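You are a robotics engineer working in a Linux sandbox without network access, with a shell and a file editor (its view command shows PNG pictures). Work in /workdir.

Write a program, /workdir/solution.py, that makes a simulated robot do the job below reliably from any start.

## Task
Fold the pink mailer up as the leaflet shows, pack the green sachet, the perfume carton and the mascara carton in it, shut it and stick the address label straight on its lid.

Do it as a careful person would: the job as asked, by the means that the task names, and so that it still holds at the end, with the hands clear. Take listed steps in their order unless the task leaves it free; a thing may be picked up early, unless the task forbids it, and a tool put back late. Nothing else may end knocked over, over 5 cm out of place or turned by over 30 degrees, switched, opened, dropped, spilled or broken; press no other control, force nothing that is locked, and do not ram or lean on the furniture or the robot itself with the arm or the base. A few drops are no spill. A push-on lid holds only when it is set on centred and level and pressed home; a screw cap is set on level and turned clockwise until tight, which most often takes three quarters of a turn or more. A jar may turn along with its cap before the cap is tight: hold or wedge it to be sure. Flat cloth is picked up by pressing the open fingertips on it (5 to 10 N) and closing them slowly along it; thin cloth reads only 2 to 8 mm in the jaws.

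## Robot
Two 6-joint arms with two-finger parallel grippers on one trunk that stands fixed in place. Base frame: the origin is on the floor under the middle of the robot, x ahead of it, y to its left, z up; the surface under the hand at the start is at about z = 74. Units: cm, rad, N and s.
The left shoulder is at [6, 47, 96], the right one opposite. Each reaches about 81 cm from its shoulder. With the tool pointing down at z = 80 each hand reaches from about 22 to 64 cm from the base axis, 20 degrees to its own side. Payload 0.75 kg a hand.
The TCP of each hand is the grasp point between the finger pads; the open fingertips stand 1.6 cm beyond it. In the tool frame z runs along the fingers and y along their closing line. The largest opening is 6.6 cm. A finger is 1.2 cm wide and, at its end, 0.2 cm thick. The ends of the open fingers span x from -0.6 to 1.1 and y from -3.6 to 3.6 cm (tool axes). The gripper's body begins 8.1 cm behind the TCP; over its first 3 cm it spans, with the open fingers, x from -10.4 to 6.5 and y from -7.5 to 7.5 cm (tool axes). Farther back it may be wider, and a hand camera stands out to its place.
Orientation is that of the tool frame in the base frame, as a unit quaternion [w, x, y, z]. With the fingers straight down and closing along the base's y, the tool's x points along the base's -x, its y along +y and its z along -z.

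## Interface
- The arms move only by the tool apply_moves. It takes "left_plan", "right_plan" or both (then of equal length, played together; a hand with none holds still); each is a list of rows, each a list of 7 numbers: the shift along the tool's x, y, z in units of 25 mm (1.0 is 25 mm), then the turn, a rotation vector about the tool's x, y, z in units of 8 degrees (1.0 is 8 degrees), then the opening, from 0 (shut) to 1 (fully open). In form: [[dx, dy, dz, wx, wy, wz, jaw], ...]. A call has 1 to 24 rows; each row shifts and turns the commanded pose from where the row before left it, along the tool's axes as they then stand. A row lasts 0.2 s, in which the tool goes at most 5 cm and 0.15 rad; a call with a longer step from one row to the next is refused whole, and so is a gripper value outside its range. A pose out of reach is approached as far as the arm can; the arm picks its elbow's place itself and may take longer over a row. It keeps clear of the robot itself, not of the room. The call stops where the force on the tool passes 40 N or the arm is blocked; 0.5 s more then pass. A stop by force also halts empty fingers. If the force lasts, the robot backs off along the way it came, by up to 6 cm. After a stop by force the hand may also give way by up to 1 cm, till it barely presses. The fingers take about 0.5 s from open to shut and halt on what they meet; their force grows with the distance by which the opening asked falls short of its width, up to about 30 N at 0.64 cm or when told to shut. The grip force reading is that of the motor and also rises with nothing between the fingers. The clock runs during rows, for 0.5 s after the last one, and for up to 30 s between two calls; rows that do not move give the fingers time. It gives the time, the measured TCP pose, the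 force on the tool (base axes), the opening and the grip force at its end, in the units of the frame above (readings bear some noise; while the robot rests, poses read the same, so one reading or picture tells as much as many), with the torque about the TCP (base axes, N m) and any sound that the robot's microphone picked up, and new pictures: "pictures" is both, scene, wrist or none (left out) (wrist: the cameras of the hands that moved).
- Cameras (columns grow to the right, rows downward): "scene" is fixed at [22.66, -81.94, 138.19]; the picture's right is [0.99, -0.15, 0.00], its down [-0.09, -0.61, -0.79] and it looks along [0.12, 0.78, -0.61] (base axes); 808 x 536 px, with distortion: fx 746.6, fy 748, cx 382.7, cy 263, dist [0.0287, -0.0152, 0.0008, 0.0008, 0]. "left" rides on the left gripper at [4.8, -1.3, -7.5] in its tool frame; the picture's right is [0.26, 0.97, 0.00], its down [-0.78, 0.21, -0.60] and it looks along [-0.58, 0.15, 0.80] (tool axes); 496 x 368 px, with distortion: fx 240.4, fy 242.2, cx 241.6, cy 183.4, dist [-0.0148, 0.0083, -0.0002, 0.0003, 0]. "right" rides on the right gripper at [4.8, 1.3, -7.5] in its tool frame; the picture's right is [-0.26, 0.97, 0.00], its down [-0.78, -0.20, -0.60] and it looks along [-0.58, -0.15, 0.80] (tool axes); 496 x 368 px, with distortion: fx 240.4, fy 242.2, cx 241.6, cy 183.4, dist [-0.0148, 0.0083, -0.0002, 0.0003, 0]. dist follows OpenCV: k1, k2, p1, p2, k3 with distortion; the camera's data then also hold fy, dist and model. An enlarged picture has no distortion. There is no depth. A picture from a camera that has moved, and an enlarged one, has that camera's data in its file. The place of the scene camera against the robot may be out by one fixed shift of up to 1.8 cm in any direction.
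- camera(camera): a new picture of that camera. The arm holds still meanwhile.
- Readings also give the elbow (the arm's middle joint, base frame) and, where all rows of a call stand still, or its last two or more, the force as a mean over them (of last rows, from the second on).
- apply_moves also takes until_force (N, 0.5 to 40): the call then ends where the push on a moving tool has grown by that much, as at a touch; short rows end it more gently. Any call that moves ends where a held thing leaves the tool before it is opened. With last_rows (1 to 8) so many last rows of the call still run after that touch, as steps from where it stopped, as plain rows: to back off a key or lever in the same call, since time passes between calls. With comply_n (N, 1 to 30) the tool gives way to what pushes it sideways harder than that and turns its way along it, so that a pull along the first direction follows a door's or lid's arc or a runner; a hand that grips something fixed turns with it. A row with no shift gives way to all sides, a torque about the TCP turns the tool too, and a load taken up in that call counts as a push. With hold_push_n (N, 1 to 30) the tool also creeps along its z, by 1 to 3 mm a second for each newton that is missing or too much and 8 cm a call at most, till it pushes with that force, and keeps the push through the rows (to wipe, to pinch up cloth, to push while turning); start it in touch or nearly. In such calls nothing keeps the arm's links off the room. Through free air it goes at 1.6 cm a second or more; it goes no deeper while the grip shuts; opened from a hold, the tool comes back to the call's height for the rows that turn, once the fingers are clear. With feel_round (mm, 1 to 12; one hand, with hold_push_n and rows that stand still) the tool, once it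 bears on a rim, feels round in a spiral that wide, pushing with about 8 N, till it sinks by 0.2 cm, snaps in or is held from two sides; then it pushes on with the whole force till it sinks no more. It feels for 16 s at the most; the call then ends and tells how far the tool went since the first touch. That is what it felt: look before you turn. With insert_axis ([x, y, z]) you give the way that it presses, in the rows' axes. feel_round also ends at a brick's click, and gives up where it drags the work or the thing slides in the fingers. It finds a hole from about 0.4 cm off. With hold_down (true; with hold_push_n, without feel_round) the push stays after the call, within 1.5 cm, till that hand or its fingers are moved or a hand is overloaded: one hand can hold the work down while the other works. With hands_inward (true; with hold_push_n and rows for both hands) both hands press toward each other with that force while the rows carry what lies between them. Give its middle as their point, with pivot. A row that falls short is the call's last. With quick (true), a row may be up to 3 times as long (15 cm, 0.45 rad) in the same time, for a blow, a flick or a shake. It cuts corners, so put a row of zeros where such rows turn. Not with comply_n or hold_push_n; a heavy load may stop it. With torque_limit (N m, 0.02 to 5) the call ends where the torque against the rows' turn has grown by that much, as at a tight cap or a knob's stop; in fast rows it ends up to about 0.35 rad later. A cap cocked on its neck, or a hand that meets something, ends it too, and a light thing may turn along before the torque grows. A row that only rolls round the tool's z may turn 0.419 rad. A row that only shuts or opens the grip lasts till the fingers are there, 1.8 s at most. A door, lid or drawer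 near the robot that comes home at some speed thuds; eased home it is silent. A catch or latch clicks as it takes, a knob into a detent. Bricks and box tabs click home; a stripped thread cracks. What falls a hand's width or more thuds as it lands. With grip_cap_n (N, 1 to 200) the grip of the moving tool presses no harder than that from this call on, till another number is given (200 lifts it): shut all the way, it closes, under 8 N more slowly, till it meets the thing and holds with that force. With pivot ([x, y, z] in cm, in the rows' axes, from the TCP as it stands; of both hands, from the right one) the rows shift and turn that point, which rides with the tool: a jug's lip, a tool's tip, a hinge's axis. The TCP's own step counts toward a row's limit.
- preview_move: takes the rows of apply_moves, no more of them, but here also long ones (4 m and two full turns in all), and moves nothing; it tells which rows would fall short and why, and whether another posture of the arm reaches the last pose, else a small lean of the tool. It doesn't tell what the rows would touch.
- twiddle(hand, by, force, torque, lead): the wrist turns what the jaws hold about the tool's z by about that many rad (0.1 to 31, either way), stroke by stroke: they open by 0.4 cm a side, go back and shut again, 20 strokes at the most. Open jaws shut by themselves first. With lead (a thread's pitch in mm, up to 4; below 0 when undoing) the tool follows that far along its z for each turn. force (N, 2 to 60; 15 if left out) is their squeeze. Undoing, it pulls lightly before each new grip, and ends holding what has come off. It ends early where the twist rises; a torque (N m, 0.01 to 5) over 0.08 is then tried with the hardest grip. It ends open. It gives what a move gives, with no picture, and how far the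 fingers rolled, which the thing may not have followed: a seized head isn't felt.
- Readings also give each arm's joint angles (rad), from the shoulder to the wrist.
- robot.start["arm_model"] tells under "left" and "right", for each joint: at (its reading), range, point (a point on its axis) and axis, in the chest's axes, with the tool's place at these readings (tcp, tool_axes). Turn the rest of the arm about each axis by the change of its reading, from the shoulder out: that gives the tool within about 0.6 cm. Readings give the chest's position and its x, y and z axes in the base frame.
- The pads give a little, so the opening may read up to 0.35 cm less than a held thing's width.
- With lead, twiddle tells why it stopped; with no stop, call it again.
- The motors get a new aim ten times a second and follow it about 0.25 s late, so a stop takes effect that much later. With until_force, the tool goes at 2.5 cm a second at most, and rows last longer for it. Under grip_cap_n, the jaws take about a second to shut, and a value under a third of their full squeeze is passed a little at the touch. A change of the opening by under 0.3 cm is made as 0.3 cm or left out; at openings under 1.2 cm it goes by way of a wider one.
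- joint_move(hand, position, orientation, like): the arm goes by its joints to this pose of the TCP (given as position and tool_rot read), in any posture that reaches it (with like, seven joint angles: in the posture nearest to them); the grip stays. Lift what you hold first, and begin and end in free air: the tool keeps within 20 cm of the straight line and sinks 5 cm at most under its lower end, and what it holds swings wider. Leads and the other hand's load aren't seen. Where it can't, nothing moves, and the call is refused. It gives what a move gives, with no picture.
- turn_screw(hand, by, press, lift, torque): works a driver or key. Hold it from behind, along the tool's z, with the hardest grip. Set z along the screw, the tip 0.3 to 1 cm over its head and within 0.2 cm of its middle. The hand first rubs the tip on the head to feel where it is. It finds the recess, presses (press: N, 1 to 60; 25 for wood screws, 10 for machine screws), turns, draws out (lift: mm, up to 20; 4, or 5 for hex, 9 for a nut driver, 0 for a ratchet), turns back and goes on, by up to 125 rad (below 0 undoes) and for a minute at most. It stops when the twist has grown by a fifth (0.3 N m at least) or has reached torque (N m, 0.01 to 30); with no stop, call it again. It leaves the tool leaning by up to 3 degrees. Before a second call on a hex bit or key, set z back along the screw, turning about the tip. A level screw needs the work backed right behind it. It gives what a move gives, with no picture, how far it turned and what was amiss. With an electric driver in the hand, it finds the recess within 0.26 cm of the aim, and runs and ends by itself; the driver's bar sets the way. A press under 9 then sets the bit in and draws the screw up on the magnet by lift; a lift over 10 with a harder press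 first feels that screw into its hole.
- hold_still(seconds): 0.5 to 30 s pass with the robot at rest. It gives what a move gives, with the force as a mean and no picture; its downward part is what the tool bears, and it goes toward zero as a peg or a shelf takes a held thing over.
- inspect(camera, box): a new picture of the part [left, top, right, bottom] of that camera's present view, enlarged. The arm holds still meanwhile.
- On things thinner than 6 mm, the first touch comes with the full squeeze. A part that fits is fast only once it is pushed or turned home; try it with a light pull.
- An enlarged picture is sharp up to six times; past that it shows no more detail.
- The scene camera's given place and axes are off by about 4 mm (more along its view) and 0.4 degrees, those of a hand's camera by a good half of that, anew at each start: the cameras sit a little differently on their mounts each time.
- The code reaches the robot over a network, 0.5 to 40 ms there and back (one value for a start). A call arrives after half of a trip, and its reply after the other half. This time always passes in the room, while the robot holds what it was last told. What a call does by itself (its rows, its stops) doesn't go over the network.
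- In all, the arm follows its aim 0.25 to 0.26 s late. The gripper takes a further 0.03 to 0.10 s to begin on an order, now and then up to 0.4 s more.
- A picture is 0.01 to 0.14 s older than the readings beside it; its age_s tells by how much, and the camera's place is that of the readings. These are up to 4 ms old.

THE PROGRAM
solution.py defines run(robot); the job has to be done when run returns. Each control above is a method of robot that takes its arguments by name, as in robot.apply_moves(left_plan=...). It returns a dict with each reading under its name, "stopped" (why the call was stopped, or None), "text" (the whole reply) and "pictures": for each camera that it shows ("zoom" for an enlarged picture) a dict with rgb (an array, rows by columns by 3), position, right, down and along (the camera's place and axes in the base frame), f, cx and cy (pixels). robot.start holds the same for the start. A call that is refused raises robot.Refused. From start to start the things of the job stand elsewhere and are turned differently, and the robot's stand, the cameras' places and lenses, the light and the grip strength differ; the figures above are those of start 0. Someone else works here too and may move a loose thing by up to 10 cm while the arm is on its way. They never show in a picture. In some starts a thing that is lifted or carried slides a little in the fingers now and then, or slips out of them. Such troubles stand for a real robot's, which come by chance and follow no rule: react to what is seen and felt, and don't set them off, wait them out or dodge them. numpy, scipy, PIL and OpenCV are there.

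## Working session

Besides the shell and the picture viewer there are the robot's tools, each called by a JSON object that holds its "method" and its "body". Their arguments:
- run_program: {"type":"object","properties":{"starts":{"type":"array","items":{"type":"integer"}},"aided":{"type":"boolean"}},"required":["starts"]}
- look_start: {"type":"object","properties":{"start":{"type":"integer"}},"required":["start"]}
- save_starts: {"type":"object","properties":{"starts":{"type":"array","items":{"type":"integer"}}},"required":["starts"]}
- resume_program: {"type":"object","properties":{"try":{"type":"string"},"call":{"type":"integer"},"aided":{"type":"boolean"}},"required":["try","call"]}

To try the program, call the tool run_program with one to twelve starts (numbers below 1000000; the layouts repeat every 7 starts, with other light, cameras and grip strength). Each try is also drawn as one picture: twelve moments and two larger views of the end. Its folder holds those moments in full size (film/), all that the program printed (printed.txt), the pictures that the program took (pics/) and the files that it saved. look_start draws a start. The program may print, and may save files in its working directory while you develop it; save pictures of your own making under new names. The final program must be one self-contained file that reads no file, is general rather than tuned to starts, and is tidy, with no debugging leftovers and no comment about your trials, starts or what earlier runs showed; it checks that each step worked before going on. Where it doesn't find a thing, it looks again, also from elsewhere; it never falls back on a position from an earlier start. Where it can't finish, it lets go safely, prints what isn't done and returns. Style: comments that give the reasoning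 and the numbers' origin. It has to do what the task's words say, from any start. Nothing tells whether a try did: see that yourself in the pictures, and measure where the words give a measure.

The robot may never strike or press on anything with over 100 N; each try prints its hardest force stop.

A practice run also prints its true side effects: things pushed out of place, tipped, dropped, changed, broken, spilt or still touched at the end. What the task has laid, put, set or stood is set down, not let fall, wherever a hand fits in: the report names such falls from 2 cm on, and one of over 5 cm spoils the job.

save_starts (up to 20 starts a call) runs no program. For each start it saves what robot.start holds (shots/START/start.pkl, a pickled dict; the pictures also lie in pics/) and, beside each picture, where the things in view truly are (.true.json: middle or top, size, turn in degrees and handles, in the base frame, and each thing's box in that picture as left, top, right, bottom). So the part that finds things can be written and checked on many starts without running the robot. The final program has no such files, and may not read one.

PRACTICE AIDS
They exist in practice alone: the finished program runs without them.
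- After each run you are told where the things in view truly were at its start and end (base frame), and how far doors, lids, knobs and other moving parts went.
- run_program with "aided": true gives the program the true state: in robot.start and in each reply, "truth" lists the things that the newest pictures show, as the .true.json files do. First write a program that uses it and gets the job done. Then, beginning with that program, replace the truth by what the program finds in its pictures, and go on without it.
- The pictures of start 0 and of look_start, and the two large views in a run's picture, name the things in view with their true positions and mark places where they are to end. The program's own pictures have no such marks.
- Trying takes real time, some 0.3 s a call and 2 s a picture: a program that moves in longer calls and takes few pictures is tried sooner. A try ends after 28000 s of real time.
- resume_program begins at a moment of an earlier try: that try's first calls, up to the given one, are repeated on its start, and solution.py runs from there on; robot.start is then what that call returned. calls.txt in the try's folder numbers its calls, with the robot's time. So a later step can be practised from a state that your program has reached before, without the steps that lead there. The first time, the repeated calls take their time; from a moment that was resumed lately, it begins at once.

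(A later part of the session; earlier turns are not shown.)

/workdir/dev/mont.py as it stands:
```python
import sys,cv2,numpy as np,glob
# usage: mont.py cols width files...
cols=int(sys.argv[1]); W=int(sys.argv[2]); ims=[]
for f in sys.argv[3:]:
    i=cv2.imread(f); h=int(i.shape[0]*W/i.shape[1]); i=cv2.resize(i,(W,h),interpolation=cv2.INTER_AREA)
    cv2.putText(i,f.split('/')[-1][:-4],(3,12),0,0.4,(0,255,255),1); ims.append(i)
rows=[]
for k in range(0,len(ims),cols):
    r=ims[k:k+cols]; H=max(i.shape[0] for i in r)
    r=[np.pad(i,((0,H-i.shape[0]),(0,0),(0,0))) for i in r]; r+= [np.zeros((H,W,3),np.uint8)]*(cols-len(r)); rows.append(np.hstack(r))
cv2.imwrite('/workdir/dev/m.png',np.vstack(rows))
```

View /workdir/start0/pics/000_scene.png

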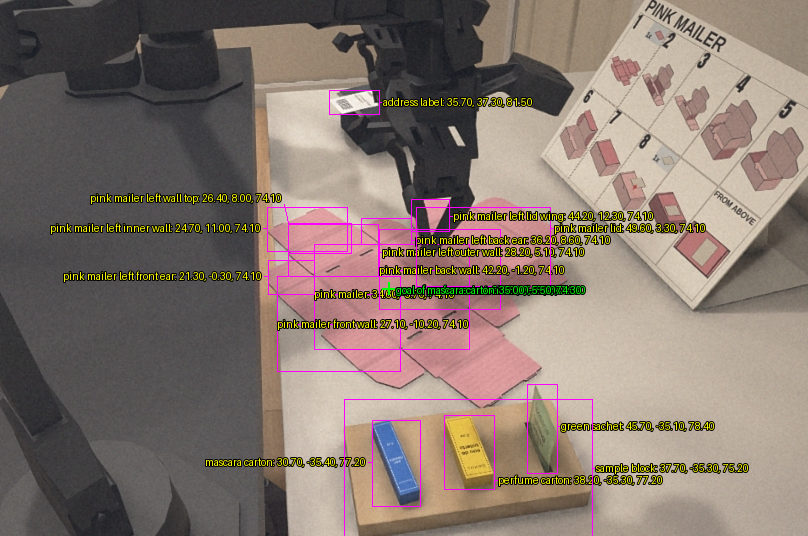

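View /workdir/dev/rect.png

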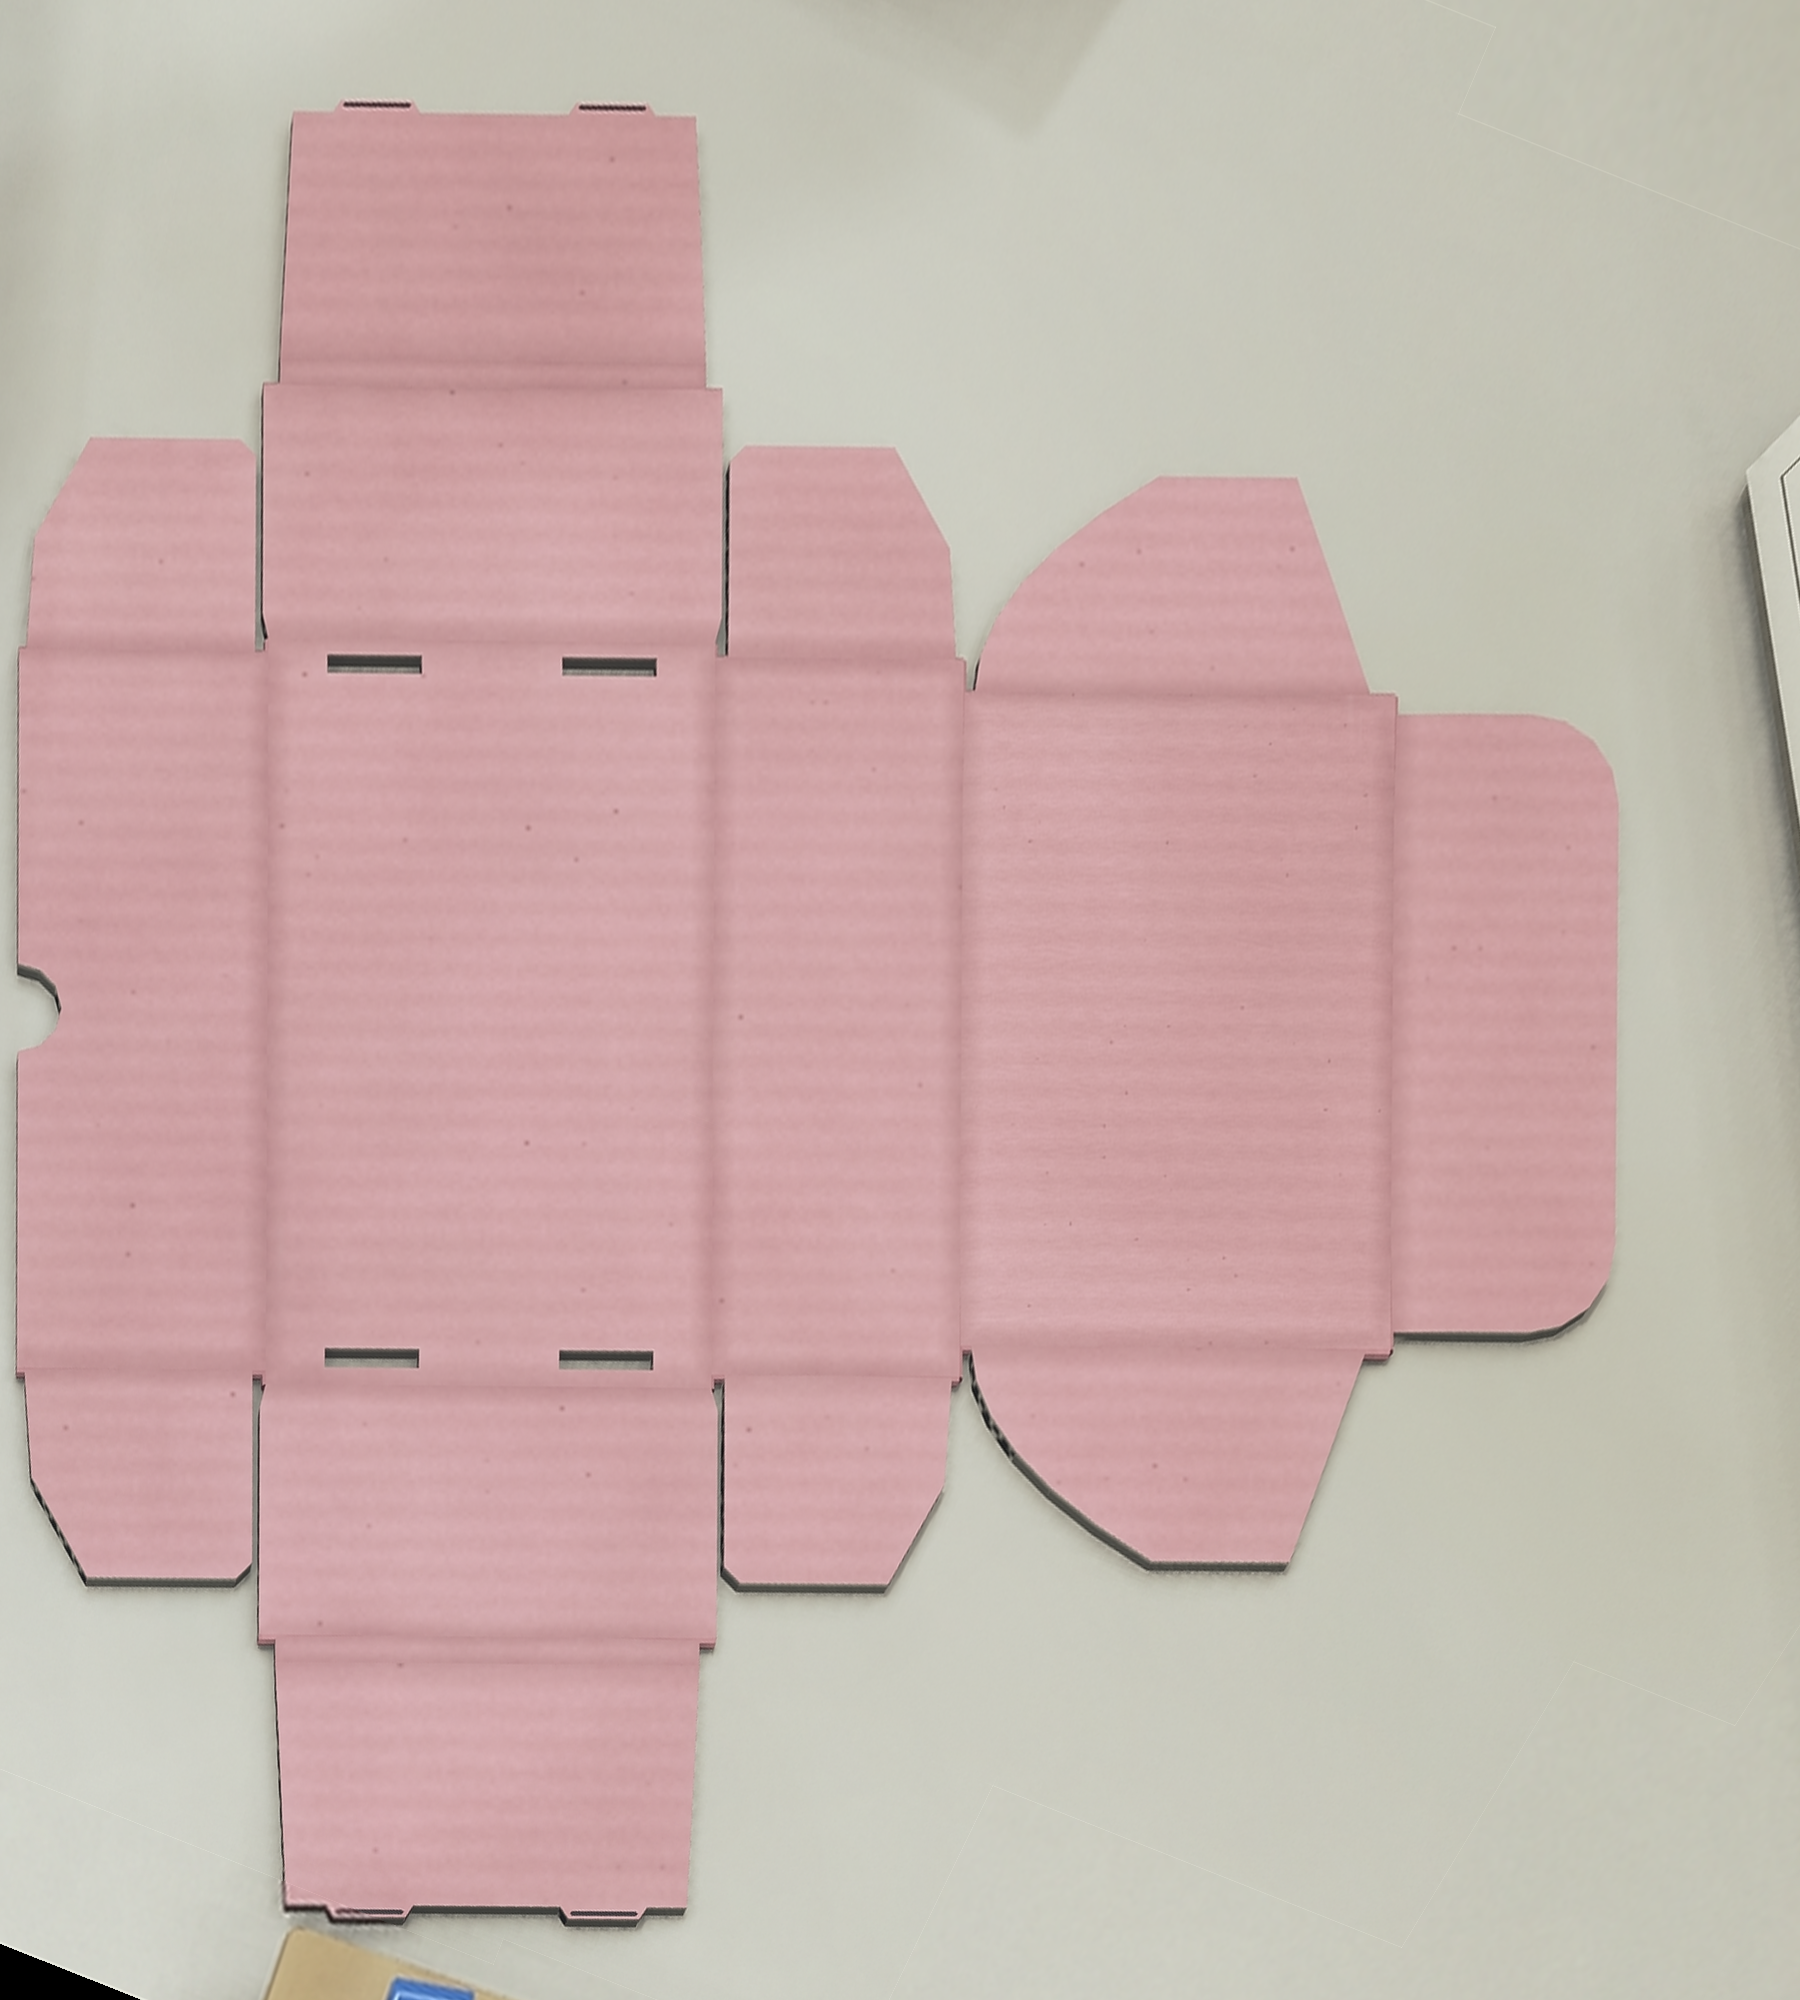

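```bash
cd /workdir && ls runs/015_start2 runs/015_start2/* | head -60; cat runs/015_start2/printed.txt; ls runs/002_start3/pics runs/003_start0/pics; cat shots/2/pics/*scene*.true.json | head -c 3500
```

```text
runs/015_start2/calls.txt
runs/015_start2/film.png
runs/015_start2/hist1.pkl
runs/015_start2/pic001.pkl
runs/015_start2/pic002.pkl
runs/015_start2/printed.txt
runs/015_start2/solution.py

runs/015_start2:
calls.txt
film
film.png
hist1.pkl
pic001.pkl
pic002.pkl
pics
printed.txt
solution.py

runs/015_start2/film:
00_0s.png
01_5s.png
02_11s.png
03_11s.png
04_17s.png
05_22s.png
06_29s.png
07_39s.png
08_45s.png
09_45s.png
10_51s.png
11_52s.png

runs/015_start2/pics:
000_left.json
000_left.png
000_right.json
000_right.png
000_scene.json
000_scene.png
001_left.json
001_left.png
001_right.json
001_right.png
001_scene.json
001_scene.png
040_right.json
040_right.png
l 5.2 tip -2.9 2.9 1.4 err 0.1 -0.1 0.2 F -1.5 2.5 17.5 r 5.2 tip -8.0 -16.2 12.0 err -0.0 -0.2 -0.1 F 0.1 -0.5 2.0 |  | 37.0 -1.5 74.1 y5 t0
r 6.7 tip -8.2 -16.1 -0.0 err -0.0 -0.3 0.0 F 0.8 -1.9 14.4 |  | 37.0 -1.5 74.1 y5 t0
r 7.4 tip -8.1 -15.5 -0.1 err 0.1 -0.8 0.0 F -5.0 -17.1 15.7 |  | 37.0 -1.5 74.1 y5 t0
r 8.3 tip -8.3 -14.8 0.1 err -0.0 -0.4 -0.4 F 0.0 -7.6 -6.1 | RFE=1.6 | 36.9 -1.4 74.1 y5 t0
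r 9.2 tip -8.4 -14.5 0.5 err -0.1 -0.3 -0.3 F -1.1 -8.8 -4.4 | RFE=6.4 | 36.9 -1.1 74.1 y4 t0
r 10.2 tip -8.4 -14.3 0.8 err -0.2 -0.5 -0.3 F -1.2 -8.7 -4.7 | RFE=9.7 | 36.9 -1.0 74.1 y4 t0
r 10.9 tip -8.4 -14.2 1.1 err -0.2 -0.5 -0.4 F -2.0 -8.3 -3.6 | RFE=12.6 | 36.9 -0.9 74.1 y4 t0
r 11.8 tip -8.4 -13.9 1.8 err -0.2 -0.5 -0.3 F -3.1 -9.1 -3.0 | RFE=21.0 | 36.9 -0.8 74.1 y4 t0
r 12.7 tip -8.4 -13.5 2.4 err -0.1 -0.5 -0.3 F -2.2 -9.5 -1.4 | RFE=29.1 | 36.9 -0.7 74.1 y3 t0
r 13.6 tip -8.4 -13.1 3.0 err -0.1 -0.7 -0.2 F -3.0 -9.7 0.5 | RFE=36.2 | 36.9 -0.7 74.1 y3 t0
r 14.3 tip -8.2 -14.3 5.4 err -0.0 -0.0 0.0 F 4.7 4.0 -2.9 | RFE=13.8 | 36.9 -0.7 74.1 y3 t0
r 16.7 tip -8.0 -12.5 3.3 err 0.2 -0.0 0.1 F 1.3 -1.2 -4.4 | RFE=14.2 | 36.9 -0.7 74.1 y3 t0
r 17.7 tip -8.0 -11.2 3.9 err 0.2 -0.1 0.2 F -3.0 -4.9 1.1 | RFE=14.2 | 36.9 -0.7 74.1 y3 t0
r 19.0 tip -8.2 -13.7 1.7 err 0.0 -0.1 -0.1 F 0.7 0.5 1.5 | RFE=14.2 | 36.9 -0.7 74.1 y3 t0
r 20.7 tip -8.0 -9.9 4.0 err 0.2 -0.1 0.0 F -3.1 -4.3 1.5 | RFE=14.2 | 36.9 -0.7 74.1 y3 t0
r 22.2 tip -8.2 -13.7 1.8 err -0.0 -0.1 -0.0 F 0.3 1.7 1.6 | RFE=14.2 | 36.9 -0.7 74.1 y3 t0
r 24.3 tip -8.0 -8.6 3.7 err 0.2 -0.2 -0.1 F -4.0 -5.3 1.2 | RFE=14.2 | 36.9 -0.7 74.1 y3 t0
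r 26.1 tip -8.2 -13.8 1.7 err 0.0 -0.2 -0.1 F 0.7 2.1 2.2 | RFE=14.2 | 36.9 -0.7 74.1 y3 t0
r 28.6 tip -7.9 -7.4 3.1 err 0.3 -0.2 -0.0 F -2.9 -5.5 1.2 | RFE=14.2 | 36.9 -0.7 74.1 y3 t0
r 30.5 tip -8.2 -13.8 1.7 err 0.0 -0.2 -0.1 F 0.2 1.0 1.8 | RFE=14.2 | 36.9 -0.7 74.1 y3 t0
| RFE=14.2 | 36.9 -0.7 74.1 y3 t0
| RFE=14.2 | 36.9 -0.7 74.1 y3 t0
r 42.3 tip -0.7 -24.0 0.0 err -0.2 -0.1 0.1 F -0.4 0.0 10.3 | RFE=14.2 | 36.9 -0.7 74.1 y3 t0
r 43.2 tip -0.5 -22.9 -0.0 err 0.0 -0.3 0.1 F -5.1 -11.0 8.9 | RFE=14.2 | 36.9 -0.7 74.1 y3 t0
r 44.3 tip -0.4 -22.5 0.6 err 0.1 -0.3 -0.0 F -0.5 -8.1 -3.6 | ROW=2.2 RFE=14.2 | 36.9 -0.3 74.1 y4 t0
r 45.2 tip -0.4 -22.1 1.3 err 0.2 -0.4 0.0 F -1.0 -8.2 -3.7 | RIW=3.1 RWT=3.3 ROW=2.5 RFE=14.2 | 36.9 0.1 74.1 y4 t0
r 46.4 tip -0.4 -21.9 2.1 err 0.2 -0.3 0.0 F -0.5 -7.0 -3.0 | RIW=7.0 RWT=7.1 ROW=2.4 RFE=14.2 | 36.9 0.1 74.1 y4 t0
r 47.5 tip -0.4 -21.4 3.3 err 0.2 -0.0 0.2 F 0.2 -6.3 -3.2 | RIW=12.3 RWT=12.6 ROW=2.7 RFE=14.2 | 36.9 0.2 74.1 y4 t0
r 48.6 tip -0.4 -21.0 4.3 err 0.2 0.0 0.2 F 1.6 -6.0 -2.5 | RIW=14.2 RWT=14.6 ROW=5.8 RFE=14.2 | 36.9 0.2 74.1 y4 t0
r 49.7 tip -0.4 -20.5 5.3 err 0.2 0.1 0.3 F 1.2 -5.1 -2.9 | RIW=14.6 RWT=18.4 ROW=9.0 RFE=14.2 | 36.9 0.2 74.1 y4 t0
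r 50.8 tip -1.1 -19.3 6.2 err -0.6 0.9 0.2 F -0.1 -0.2 -3.7 | RWT=3.5 RIW=-1.6 RFE=14.2 | 36.9 0.2 74.1 y4 t0
r 51.7 tip -0.7 -23.7 8.1 err -0.2 -0.0 0.1 F 5.2 2.9 -2.8 | RIW=-1.6 RWT=3.5 RFE=14.2 | 36.9 0.2 74.1 y4 t0
runs/002_start3/pics:
000_left.json
000_left.png
000_right.json
000_right.png
000_scene.json
000_scene.png
001_zoom.json
001_zoom.png
002_zoom.json
002_zoom.png
003_zoom.json
003_zoom.png
004_zoom.json
004_zoom.png
005_zoom.json
005_zoom.png
006_zoom.json
006_zoom.png

runs/003_start0/pics:
000_left.json
000_left.png
000_right.json
000_right.png
000_scene.json
000_scene.png
009_scene.json
009_scene.png
010_zoom.json
010_zoom.png
011_zoom.json
011_zoom.png
012_zoom.json
012_zoom.png
013_zoom.json
013_zoom.png
014_zoom.json
014_zoom.png
015_zoom.json
015_zoom.png
016_left.json
016_left.png
016_scene.json
016_scene.png
017_left.json
017_left.png
017_scene.json
017_scene.png
018_left.json
018_left.png
018_scene.json
018_scene.png
037_left.json
037_left.png
037_scene.json
037_scene.png
038_zoom.json
038_zoom.png
039_left.json
039_left.png
039_scene.json
039_scene.png
040_zoom.json
040_zoom.png
041_left.json
041_left.png
041_scene.json
041_scene.png
042_zoom.json
042_zoom.png
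{"time_s": 0.0, "things": [{"name": "pink mailer", "centre": [37.0, -1.5, 74.1], "size": [18.6, 11.3, 0.3], "yaw": -85.0, "tilt": 0, "foot_top_z": [74.0, 74.3], "box": [346, 275, 428, 336]}, {"name": "green sachet", "centre": [46.6, -34.2, 78.4], "size": [6.0, 0.6, 8.0], "yaw": -90.0, "tilt": 0, "foot_top_z": [74.4, 82.4], "box": [425, 196, 439, 227]}, {"name": "pink mailer inside", "top": [37.4, -1.5, 74.3], "size": [14.2, 8.6], "yaw": -85.0}, {"name": "perfume carton", "centre": [39.1, -34.2, 77.2], "size": [7.5, 2.8, 1.7], "yaw": -87.0, "tilt": 0, "foot_top_z": [76.4, 78.1], "box": [443, 216, 467, 238]}, {"name": "mascara carton", "centre": [31.6, -34.2, 77.2], "size": [9.0, 2.0, 1.7], "yaw": -81.0, "tilt": 0, "foot_top_z": [76.4, 78.1], "box": [470, 225, 490, 249]}, {"name": "address label", "centre": [38.8, 37.5, 81.5], "size": [6.0, 8.5, 0.0], "yaw": -105.0, "tilt": 0, "foot_top_z": [81.4, 81.6], "box": [240, 356, 287, 394]}, {"name": "pink mailer left outer wall", "centre": [35.8, 10.9, 74.1], "moves": "turns", "axis": [1.0, 0.09, 0.0], "pivot": [36.1, 7.8, 74.1], "now": -0.0, "shut_open": [90.0, 0.0], "box": [330, 318, 388, 346]}, {"name": "pink mailer left front ear", "centre": [27.3, 9.2, 74.1], "handles": [[27.5, 11.1, 74.1]], "moves": "turns", "axis": [1.0, 0.09, 0.0], "pivot": [27.3, 6.6, 74.1], "now": -0.0, "shut_open": [90.0, 0.0], "box": [379, 335, 411, 357]}, {"name": "pink mailer front wall", "centre": [28.2, -2.3, 74.1], "moves": "turns", "axis": [-0.09, 1.0, 0.0], "pivot": [31.3, -2.0, 74.1], "now": 0.0, "shut_open": [90.0, 0.0], "box": [389, 292, 450, 345]}, {"name": "pink mailer left wall top", "centre": [35.5, 14.4, 74.1], "moves": "turns", "axis": [1.0, 0.09, 0.0], "pivot": [35.6, 14.1, 74.1], "now": 0.0, "shut_open": [90.0, 0.0], "box": [330, 334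, 353, 346]}, {"name": "pink mailer left back ear", "centre": [44.6, 10.7, 74.1], "handles": [[44.0, 12.6, 74.1]], "moves": "turns", "axis": [1.0, 0.09, 0.0], "pivot": [45.0, 8.2, 74.1], "now": 0.0, "shut_open": [90.0, 0.0], "box": [318, 308, 345, 330]}, {"name": "pink mailer back wall", "centre": [45.7, -0.7, 74.1], "moves": "turns", "axis": [0.09, -1.0, 0.0], "pivot": [42.6, -1.0, 74.1], "now": -0.0, "shut_open": [90.0, 0.0], "box": [324, 274, 387, 317]}, {"name": "pink mailer left inner wall", "centre": [35.2, 17.8, 74.1], "handles": [[35.0, 20.1, 74.1]], "moves": "turns", "axis": [1.0, 0.09, 0.0], "pivot": [35.5, 14.7, 74.1], "now": 0.0, "shut_open": [90.0, 0.0], "box": [314, 336, 353, 370]}, {"name": "pink mailer right outer wall", "centre": [38.1, -14.0, 74.1], "moves": "turns", "axis": [-1.0, -0.09, 0.0], "pivot": [37.8, -10.8, 74.1], "now": -0.0, "shut_open": [90.0, 0.0], "box": [389, 262, 441, 291]}, {"name": "pink mailer right front ear", "centre": [29.4, -13.7, 74.1], "handles": [[29.9, -15.6, 74.1]], "moves": "turns", "axis": [-1.0, -0.09, 0.0], "pivot": [28.9, -11.3, 74.1], "now": -0.0, "shut_open": [90.0, 0.0], "box": [429, 281, 454, 300]}, {"name": "pink mailer left lid wing", "centre": [53.4, 10.5, 74.1], "handles": [[54.4, 12.9, 74.1]], "moves": "turns", "axis": [1.0, 0.09, 0.0], "pivot": [53.4, 8.2, 74.1], "now": 0.0, "shut_open": [90.0, 0.0], "box": [284, 291, 325, 312]}]}
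```

View /workdir/dev/m1.png

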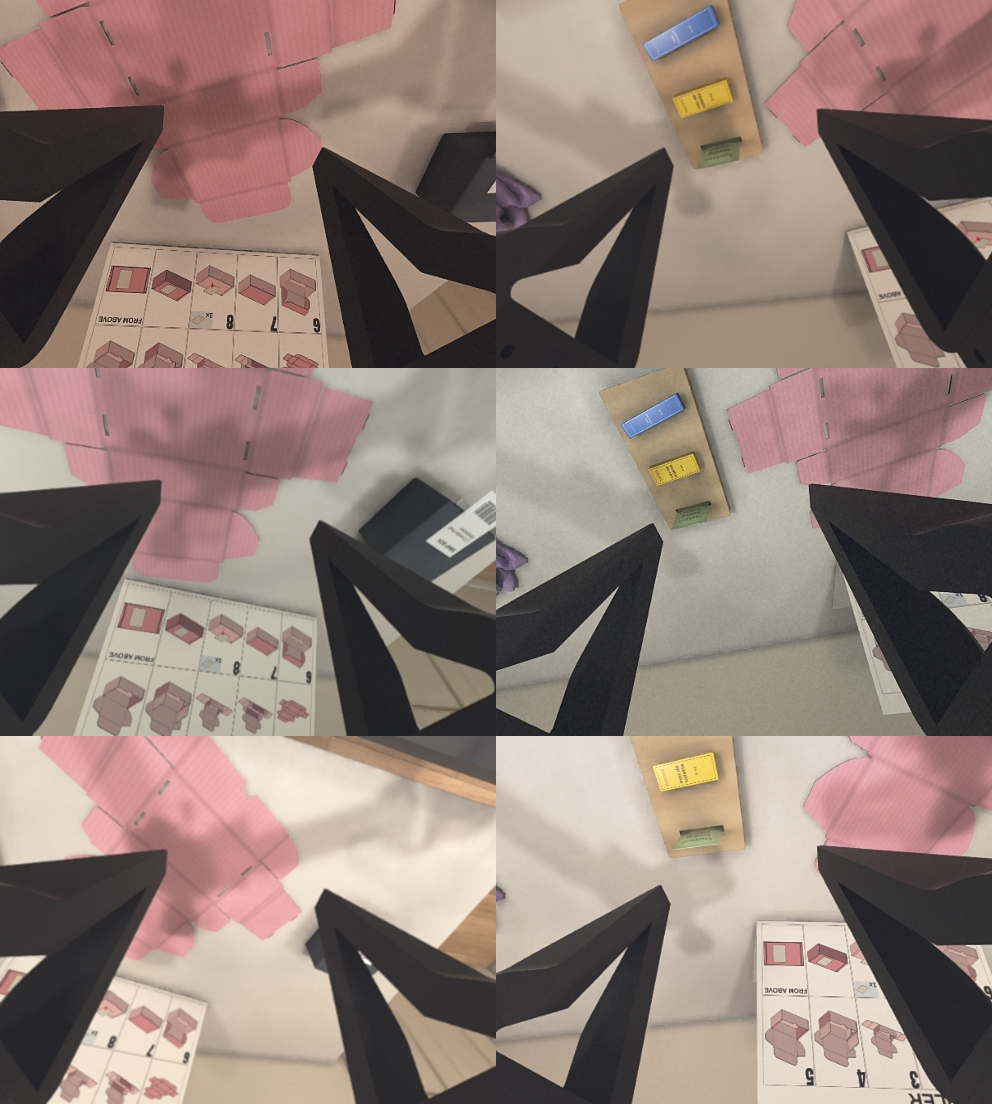

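```bash
cd /workdir && python dev/mont.py 3 620 runs/003_start0/pics/01[0-5]_zoom.png
```

```text
(no output)
```

View /workdir/dev/m.png

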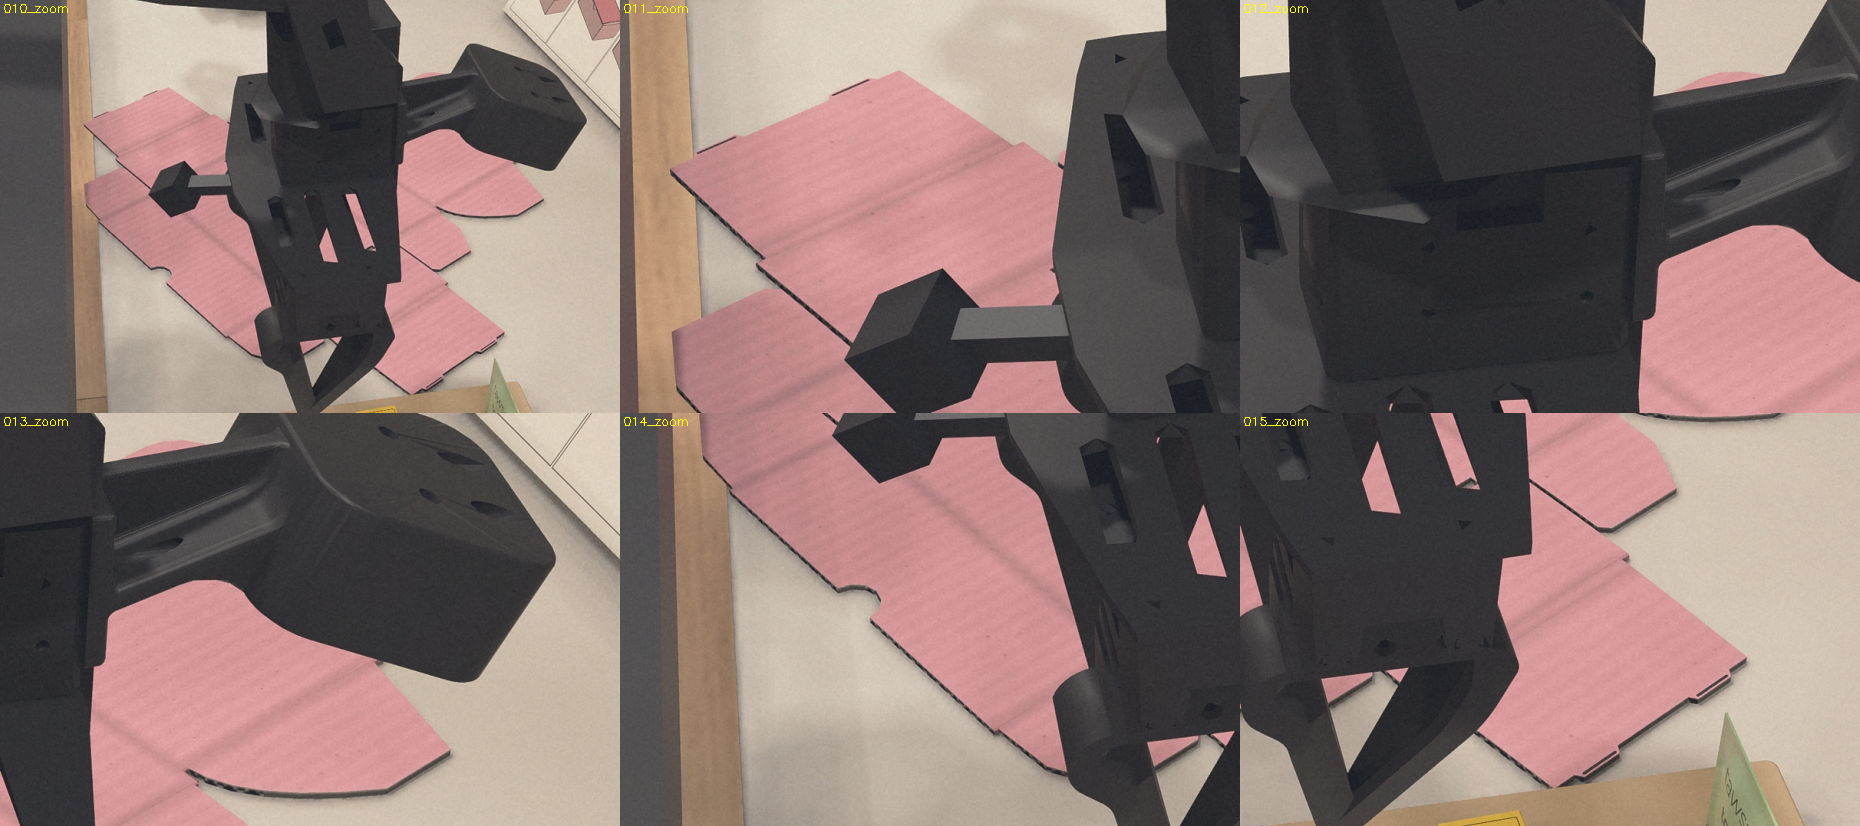

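View /workdir/runs/015_start2/film.png

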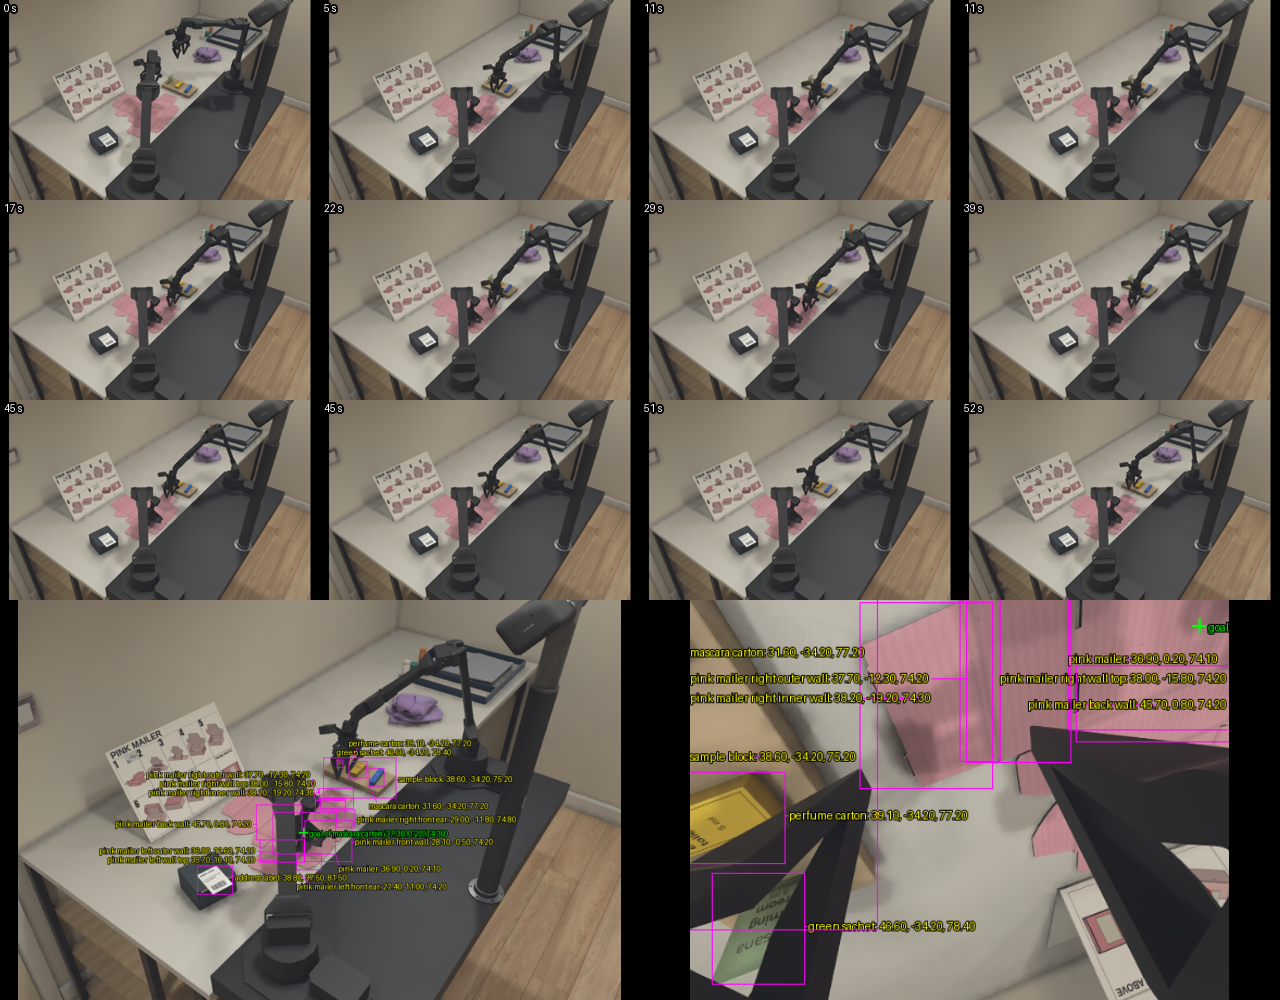

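```bash
cd /workdir && python dev/mont.py 3 620 runs/002_start3/pics/00[1-6]_zoom.png
```

```text
(no output)
```

View /workdir/dev/m.png

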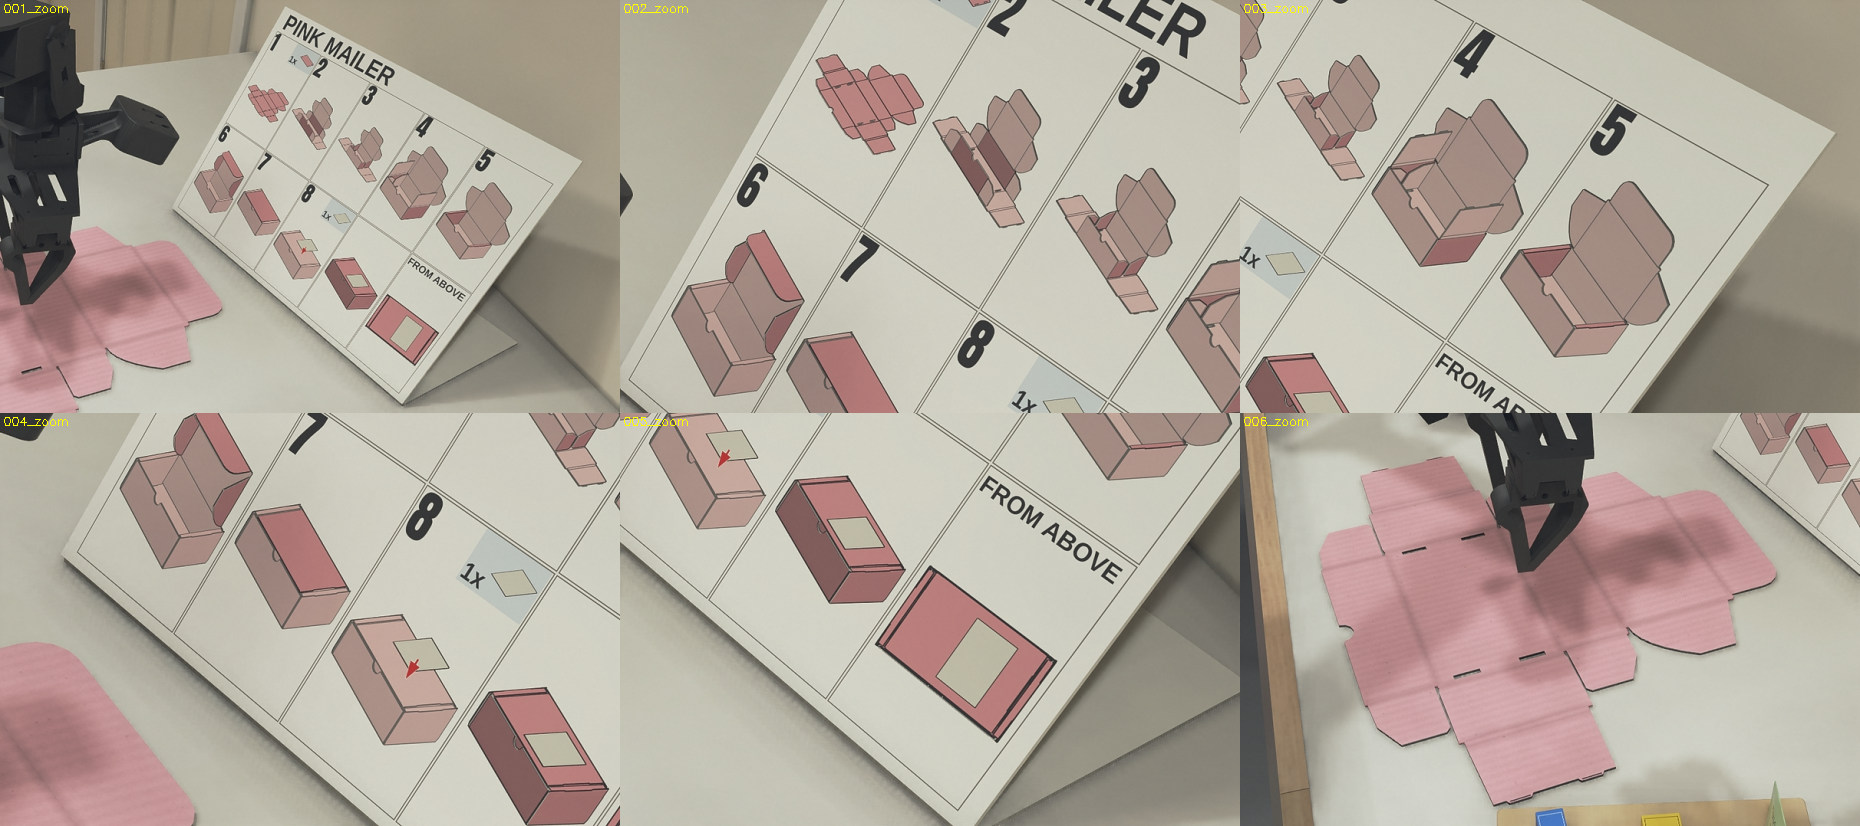

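```bash
cd /workdir
python - <<'E'
import json,glob,pickle
for s in range(14):
    T={}
    for f in glob.glob(f'shots/{s}/pics/*.true.json'):
        for t in json.load(open(f))['things']: T[t['name']]=t
    print(s,[(n[:8],T[n].get('size')) for n in T if 'size' in T[n]], [n for n in T if 'goal' in n or 'label' in n])
r=pickle.load(open('shots/2/start.pkl','rb'))
print(r.keys())
print({k:(v if k!='rgb' else v.shape) for k,v in r['pictures']['left'].items()})
print({k:(v if k!='rgb' else v.shape) for k,v in r['pictures']['scene'].items()})
print(r['arm_model'])
print(r['text'])
E
cat runs/015_start2/pics/040_right.json; ls runs/*/pic*.pkl; for d in runs/*; do echo $d $(ls $d/pics 2>/dev/null | grep -c -E 'left.png|right.png'); done
```

```text
0 [('pink mai', [18.6, 11.3, 0.3]), ('green sa', [6.0, 0.6, 8.0]), ('pink mai', [14.2, 8.6]), ('perfume ', [7.5, 2.8, 1.7]), ('mascara ', [9.0, 2.0, 1.7]), ('address ', [6.0, 8.5, 0.0]), ('sample b', [12.0, 23.0, 2.4])] ['address label']
1 [('pink mai', [18.6, 11.3, 0.3]), ('green sa', [6.0, 0.6, 8.0]), ('pink mai', [14.2, 8.6]), ('perfume ', [7.5, 2.8, 1.7]), ('mascara ', [9.0, 2.0, 1.7]), ('address ', [6.0, 8.5, 0.0]), ('sample b', [12.0, 23.0, 2.4])] ['address label']
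2 [('pink mai', [18.6, 11.3, 0.3]), ('green sa', [6.0, 0.6, 8.0]), ('pink mai', [14.2, 8.6]), ('perfume ', [7.5, 2.8, 1.7]), ('mascara ', [9.0, 2.0, 1.7]), ('address ', [6.0, 8.5, 0.0])] ['address label']
3 [('pink mai', [18.6, 11.3, 0.3]), ('green sa', [6.0, 0.6, 8.0]), ('pink mai', [14.2, 8.6]), ('perfume ', [7.5, 2.8, 1.7]), ('mascara ', [9.0, 2.0, 1.7]), ('address ', [6.0, 8.5, 0.0]), ('sample b', [12.0, 23.0, 2.4])] ['address label']
4 [('pink mai', [18.6, 11.3, 0.3]), ('green sa', [6.0, 0.6, 8.0]), ('pink mai', [14.2, 8.6]), ('perfume ', [7.5, 2.8, 1.7]), ('mascara ', [9.0, 2.0, 1.7]), ('address ', [6.0, 8.5, 0.0]), ('sample b', [12.0, 23.0, 2.4])] ['address label']
5 [('pink mai', [18.6, 11.3, 0.3]), ('green sa', [6.0, 0.6, 8.0]), ('pink mai', [14.2, 8.6]), ('perfume ', [7.5, 2.8, 1.7]), ('mascara ', [9.0, 2.0, 1.7]), ('address ', [6.0, 8.5, 0.0]), ('sample b', [12.0, 23.0, 2.4])] ['address label']
6 [('pink mai', [18.6, 11.3, 0.3]), ('green sa', [6.0, 0.6, 8.0]), ('pink mai', [14.2, 8.6]), ('perfume ', [7.5, 2.8, 1.7]), ('mascara ', [9.0, 2.0, 1.7]), ('address ', [6.0, 8.5, 0.0]), ('sample b', [12.0, 23.0, 2.4])] ['address label']
7 [('pink mai', [18.6, 11.3, 0.3]), ('green sa', [6.0, 0.6, 8.0]), ('pink mai', [14.2, 8.6]), ('perfume ', [7.5, 2.8, 1.7]), ('mascara ', [9.0, 2.0, 1.7]), ('address ', [6.0, 8.5, 0.0])] ['address label']
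8 [('pink mai', [18.6, 11.3, 0.3]), ('green sa', [6.0, 0.6, 8.0]), ('pink mai', [14.2, 8.6]), ('perfume ', [7.5, 2.8, 1.7]), ('mascara ', [9.0, 2.0, 1.7]), ('address ', [6.0, 8.5, 0.0])] ['address label']
9 [('pink mai', [18.6, 11.3, 0.3]), ('green sa', [6.0, 0.6, 8.0]), ('pink mai', [14.2, 8.6]), ('perfume ', [7.5, 2.8, 1.7]), ('mascara ', [9.0, 2.0, 1.7]), ('address ', [6.0, 8.5, 0.0])] ['address label']
10 [('pink mai', [18.6, 11.3, 0.3]), ('green sa', [6.0, 0.6, 8.0]), ('pink mai', [14.2, 8.6]), ('perfume ', [7.5, 2.8, 1.7]), ('mascara ', [9.0, 2.0, 1.7]), ('address ', [6.0, 8.5, 0.0]), ('sample b', [12.0, 23.0, 2.4])] ['address label']
11 [('pink mai', [18.6, 11.3, 0.3]), ('green sa', [6.0, 0.6, 8.0]), ('pink mai', [14.2, 8.6]), ('perfume ', [7.5, 2.8, 1.7]), ('mascara ', [9.0, 2.0, 1.7]), ('address ', [6.0, 8.5, 0.0]), ('sample b', [12.0, 23.0, 2.4])] ['address label']
12 [('pink mai', [18.6, 11.3, 0.3]), ('green sa', [6.0, 0.6, 8.0]), ('pink mai', [14.2, 8.6]), ('perfume ', [7.5, 2.8, 1.7]), ('mascara ', [9.0, 2.0, 1.7]), ('address ', [6.0, 8.5, 0.0]), ('sample b', [12.0, 23.0, 2.4])] ['address label']
13 [('pink mai', [18.6, 11.3, 0.3]), ('green sa', [6.0, 0.6, 8.0]), ('pink mai', [14.2, 8.6]), ('perfume ', [7.5, 2.8, 1.7]), ('mascara ', [9.0, 2.0, 1.7]), ('address ', [6.0, 8.5, 0.0]), ('sample b', [12.0, 23.0, 2.4])] ['address label']
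dict_keys(['stopped', 'text', 'clock', 'left_position', 'left_tool_rot', 'left_wrist_force', 'left_ft_torque', 'left_grip_width', 'left_gripper_force', 'left_joint angles', 'left_elbow', 'right_position', 'right_tool_rot', 'right_wrist_force', 'right_ft_torque', 'right_grip_width', 'right_gripper_force', 'right_joint angles', 'right_elbow', 'chest position', 'chest axes', 'pictures', 'arm_model'])
{'position': array([ 30.27,   3.43, 107.36]), 'right': array([-0.2532,  0.9671,  0.0224]), 'down': array([0.7844, 0.1916, 0.59  ]), 'along': array([ 0.5663,  0.1669, -0.807 ]), 'f': 240.4, 'cx': 241.6, 'cy': 183.4, 'fy': 242.2, 'dist': array([-0.0148,  0.0083, -0.0002,  0.0003,  0.    ]), 'model': 'radial', 'age_s': 0.045, 'rgb': (368, 496, 3)}
{'position': array([-43.52, 107.14, 189.45]), 'right': array([-0.8, -0.6,  0. ]), 'down': array([-0.3622,  0.4829, -0.7973]), 'along': array([ 0.4784, -0.6378, -0.6036]), 'f': 748.9, 'cx': 382.7, 'cy': 263.0, 'fy': 750.4, 'dist': array([ 0.0287, -0.0152,  0.0008,  0.0008,  0.    ]), 'model': 'radial', 'age_s': 0.022, 'rgb': (536, 808, 3)}
{'left': {'at': [0.96936, 0.59463, 0.0, 0.90426, 0.00052, 1.66784, 0.96429], 'range': [[-3.05433, 3.05433], [-1.81514, 1.22173], [0.0, 0.0], [0.03491, 3.10669], [-3.05433, 3.05433], [-1.8326, 2.19911], [-3.05433, 3.05433]], 'point': [[6.0, 47.0, -4.81], [6.0, 47.0, 0.0], [6.0, 47.0, 0.0], [18.3, 29.08, 21.51], [29.59, 12.63, 22.95], [35.23, 4.4, 23.67], [35.08, 4.62, 13.2]], 'axis': [[0.0, 0.0, -1.0], [0.8245, 0.5659, 0.0], [0.0, 0.0, 0.0], [0.8245, 0.5659, 0.0], [-0.5644, 0.8224, -0.0718], [0.8245, 0.5658, -0.0005], [0.0147, -0.0205, 0.9997]], 'slides': [False, False, False, False, False, False, False], 'tcp': [34.95, 4.81, 3.7], 'tool_axes': [[-0.9999, 0.0041, 0.014], [0.0044, 0.9998, 0.0205], [-0.0139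, 0.0205, -0.9997]]}, 'right': {'at': [0.67789, 0.00873, 0.0, 1.50133, 0.00035, 1.6523, 0.67457], 'range': [[-3.05433, 3.05433], [-1.81514, 1.22173], [0.0, 0.0], [0.03491, 3.10669], [-3.05433, 3.05433], [-1.8326, 2.19911], [-3.05433, 3.05433]], 'point': [[6.0, -47.0, -4.8], [6.0, -47.0, 0.0], [6.0, -47.0, 0.0], [10.84, -43.1, 29.95], [26.39, -30.58, 31.16], [34.16, -24.32, 31.77], [33.99, -24.45, 21.3]], 'axis': [[0.0, 0.0, 1.0], [-0.6272, 0.7789, 0.0], [0.0, 0.0, 0.0], [-0.6272, 0.7789, 0.0], [0.7774, 0.626, 0.0607], [-0.6272, 0.7789, 0.0003], [-0.0163, -0.0128, -0.9998]], 'slides': [False, False, False, False, False, False, False], 'tcp': [33.85, -24.58, 11.8], 'tool_axes': [[-0.9999, -0.0025, 0.0155], [-0.0027, 0.9999, -0.0127], [-0.0155, -0.0128, -0.9998]]}}
clock: 0.0
left_position: [34.96, 4.83, 99.71]
left_tool_rot: [-0.007, 0.002, 1.0, 0.011]
left_wrist_force: [-0.1, -0.1, -0.5]
left_ft_torque: [0.03, -0.01, 0.01]
left_grip_width: 6.6
left_gripper_force: 0.1
left_joint angles: [0.969, 0.595, 0.0, 0.904, 0.0, 1.669, 0.965]
left_elbow: [18.3, 29.11, 117.49]
right_position: [33.87, -24.57, 107.8]
right_tool_rot: [-0.008, -0.002, 1.0, -0.006]
right_wrist_force: [-0.3, 0.0, 0.1]
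right_ft_torque: [0.01, -0.03, 0.01]
right_grip_width: 6.6
right_gripper_force: 0.1
right_joint angles: [0.677, 0.009, 0.0, 1.501, 0.0, 1.653, 0.675]
right_elbow: [10.89, -43.09, 125.9]
chest position: [0.01, -0.01, 96.01]
chest axes: [[1.0, 0.0004, 0.0], [-0.0004, 1.0, 0.0], [0.0, 0.0, 1.0]]
{"position": [32.6, -22.56, 92.16], "right": [0.2081, 0.9469, 0.245], "down": [0.7943, -0.3098, 0.5227], "along": [0.5709, 0.0858, -0.8166], "f": 240.4, "cx": 241.6, "cy": 183.4, "fy": 242.2, "dist": [-0.0148, 0.0083, -0.0002, 0.0003, 0], "model": "radial", "age_s": 0.041}runs/015_start2/pic001.pkl
runs/015_start2/pic002.pkl
runs/002_start3 2
runs/003_start0 8
runs/004_start3 2
runs/005_start3 2
runs/006_start2 13
runs/007_start4 2
runs/008_start2 15
runs/009_start2 4
runs/010_start2 4
runs/011_start2 3
runs/012_start2 0
runs/013_start2 0
runs/014_start2 4
runs/015_start2 5
```

```bash
cd /workdir && ls runs/006_start2/pics runs/008_start2/pics | grep -E 'png' | tr '\n' ' '; python dev/mont.py 2 900 runs/015_start2/pics/001_left.png runs/015_start2/pics/001_right.png runs/015_start2/pics/040_right.png runs/015_start2/pics/001_scene.png
```

```text
000_left.png 000_right.png 000_scene.png 005_right.png 005_scene.png 006_right.png 006_scene.png 007_right.png 007_scene.png 008_right.png 008_scene.png 009_right.png 009_scene.png 010_right.png 010_scene.png 011_right.png 011_scene.png 012_right.png 012_scene.png 013_right.png 013_scene.png 014_right.png 014_scene.png 015_right.png 015_scene.png 018_scene.png 021_scene.png 000_left.png 000_right.png 000_scene.png 008_right.png 008_scene.png 019_right.png 019_scene.png 020_right.png 020_scene.png 021_right.png 021_scene.png 022_right.png 022_scene.png 023_right.png 023_scene.png 024_right.png 024_scene.png 025_right.png 025_scene.png 026_right.png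 026_scene.png 027_right.png 027_scene.png 028_right.png 028_scene.png 029_right.png 029_scene.png 030_right.png 030_scene.png 033_scene.png 
```

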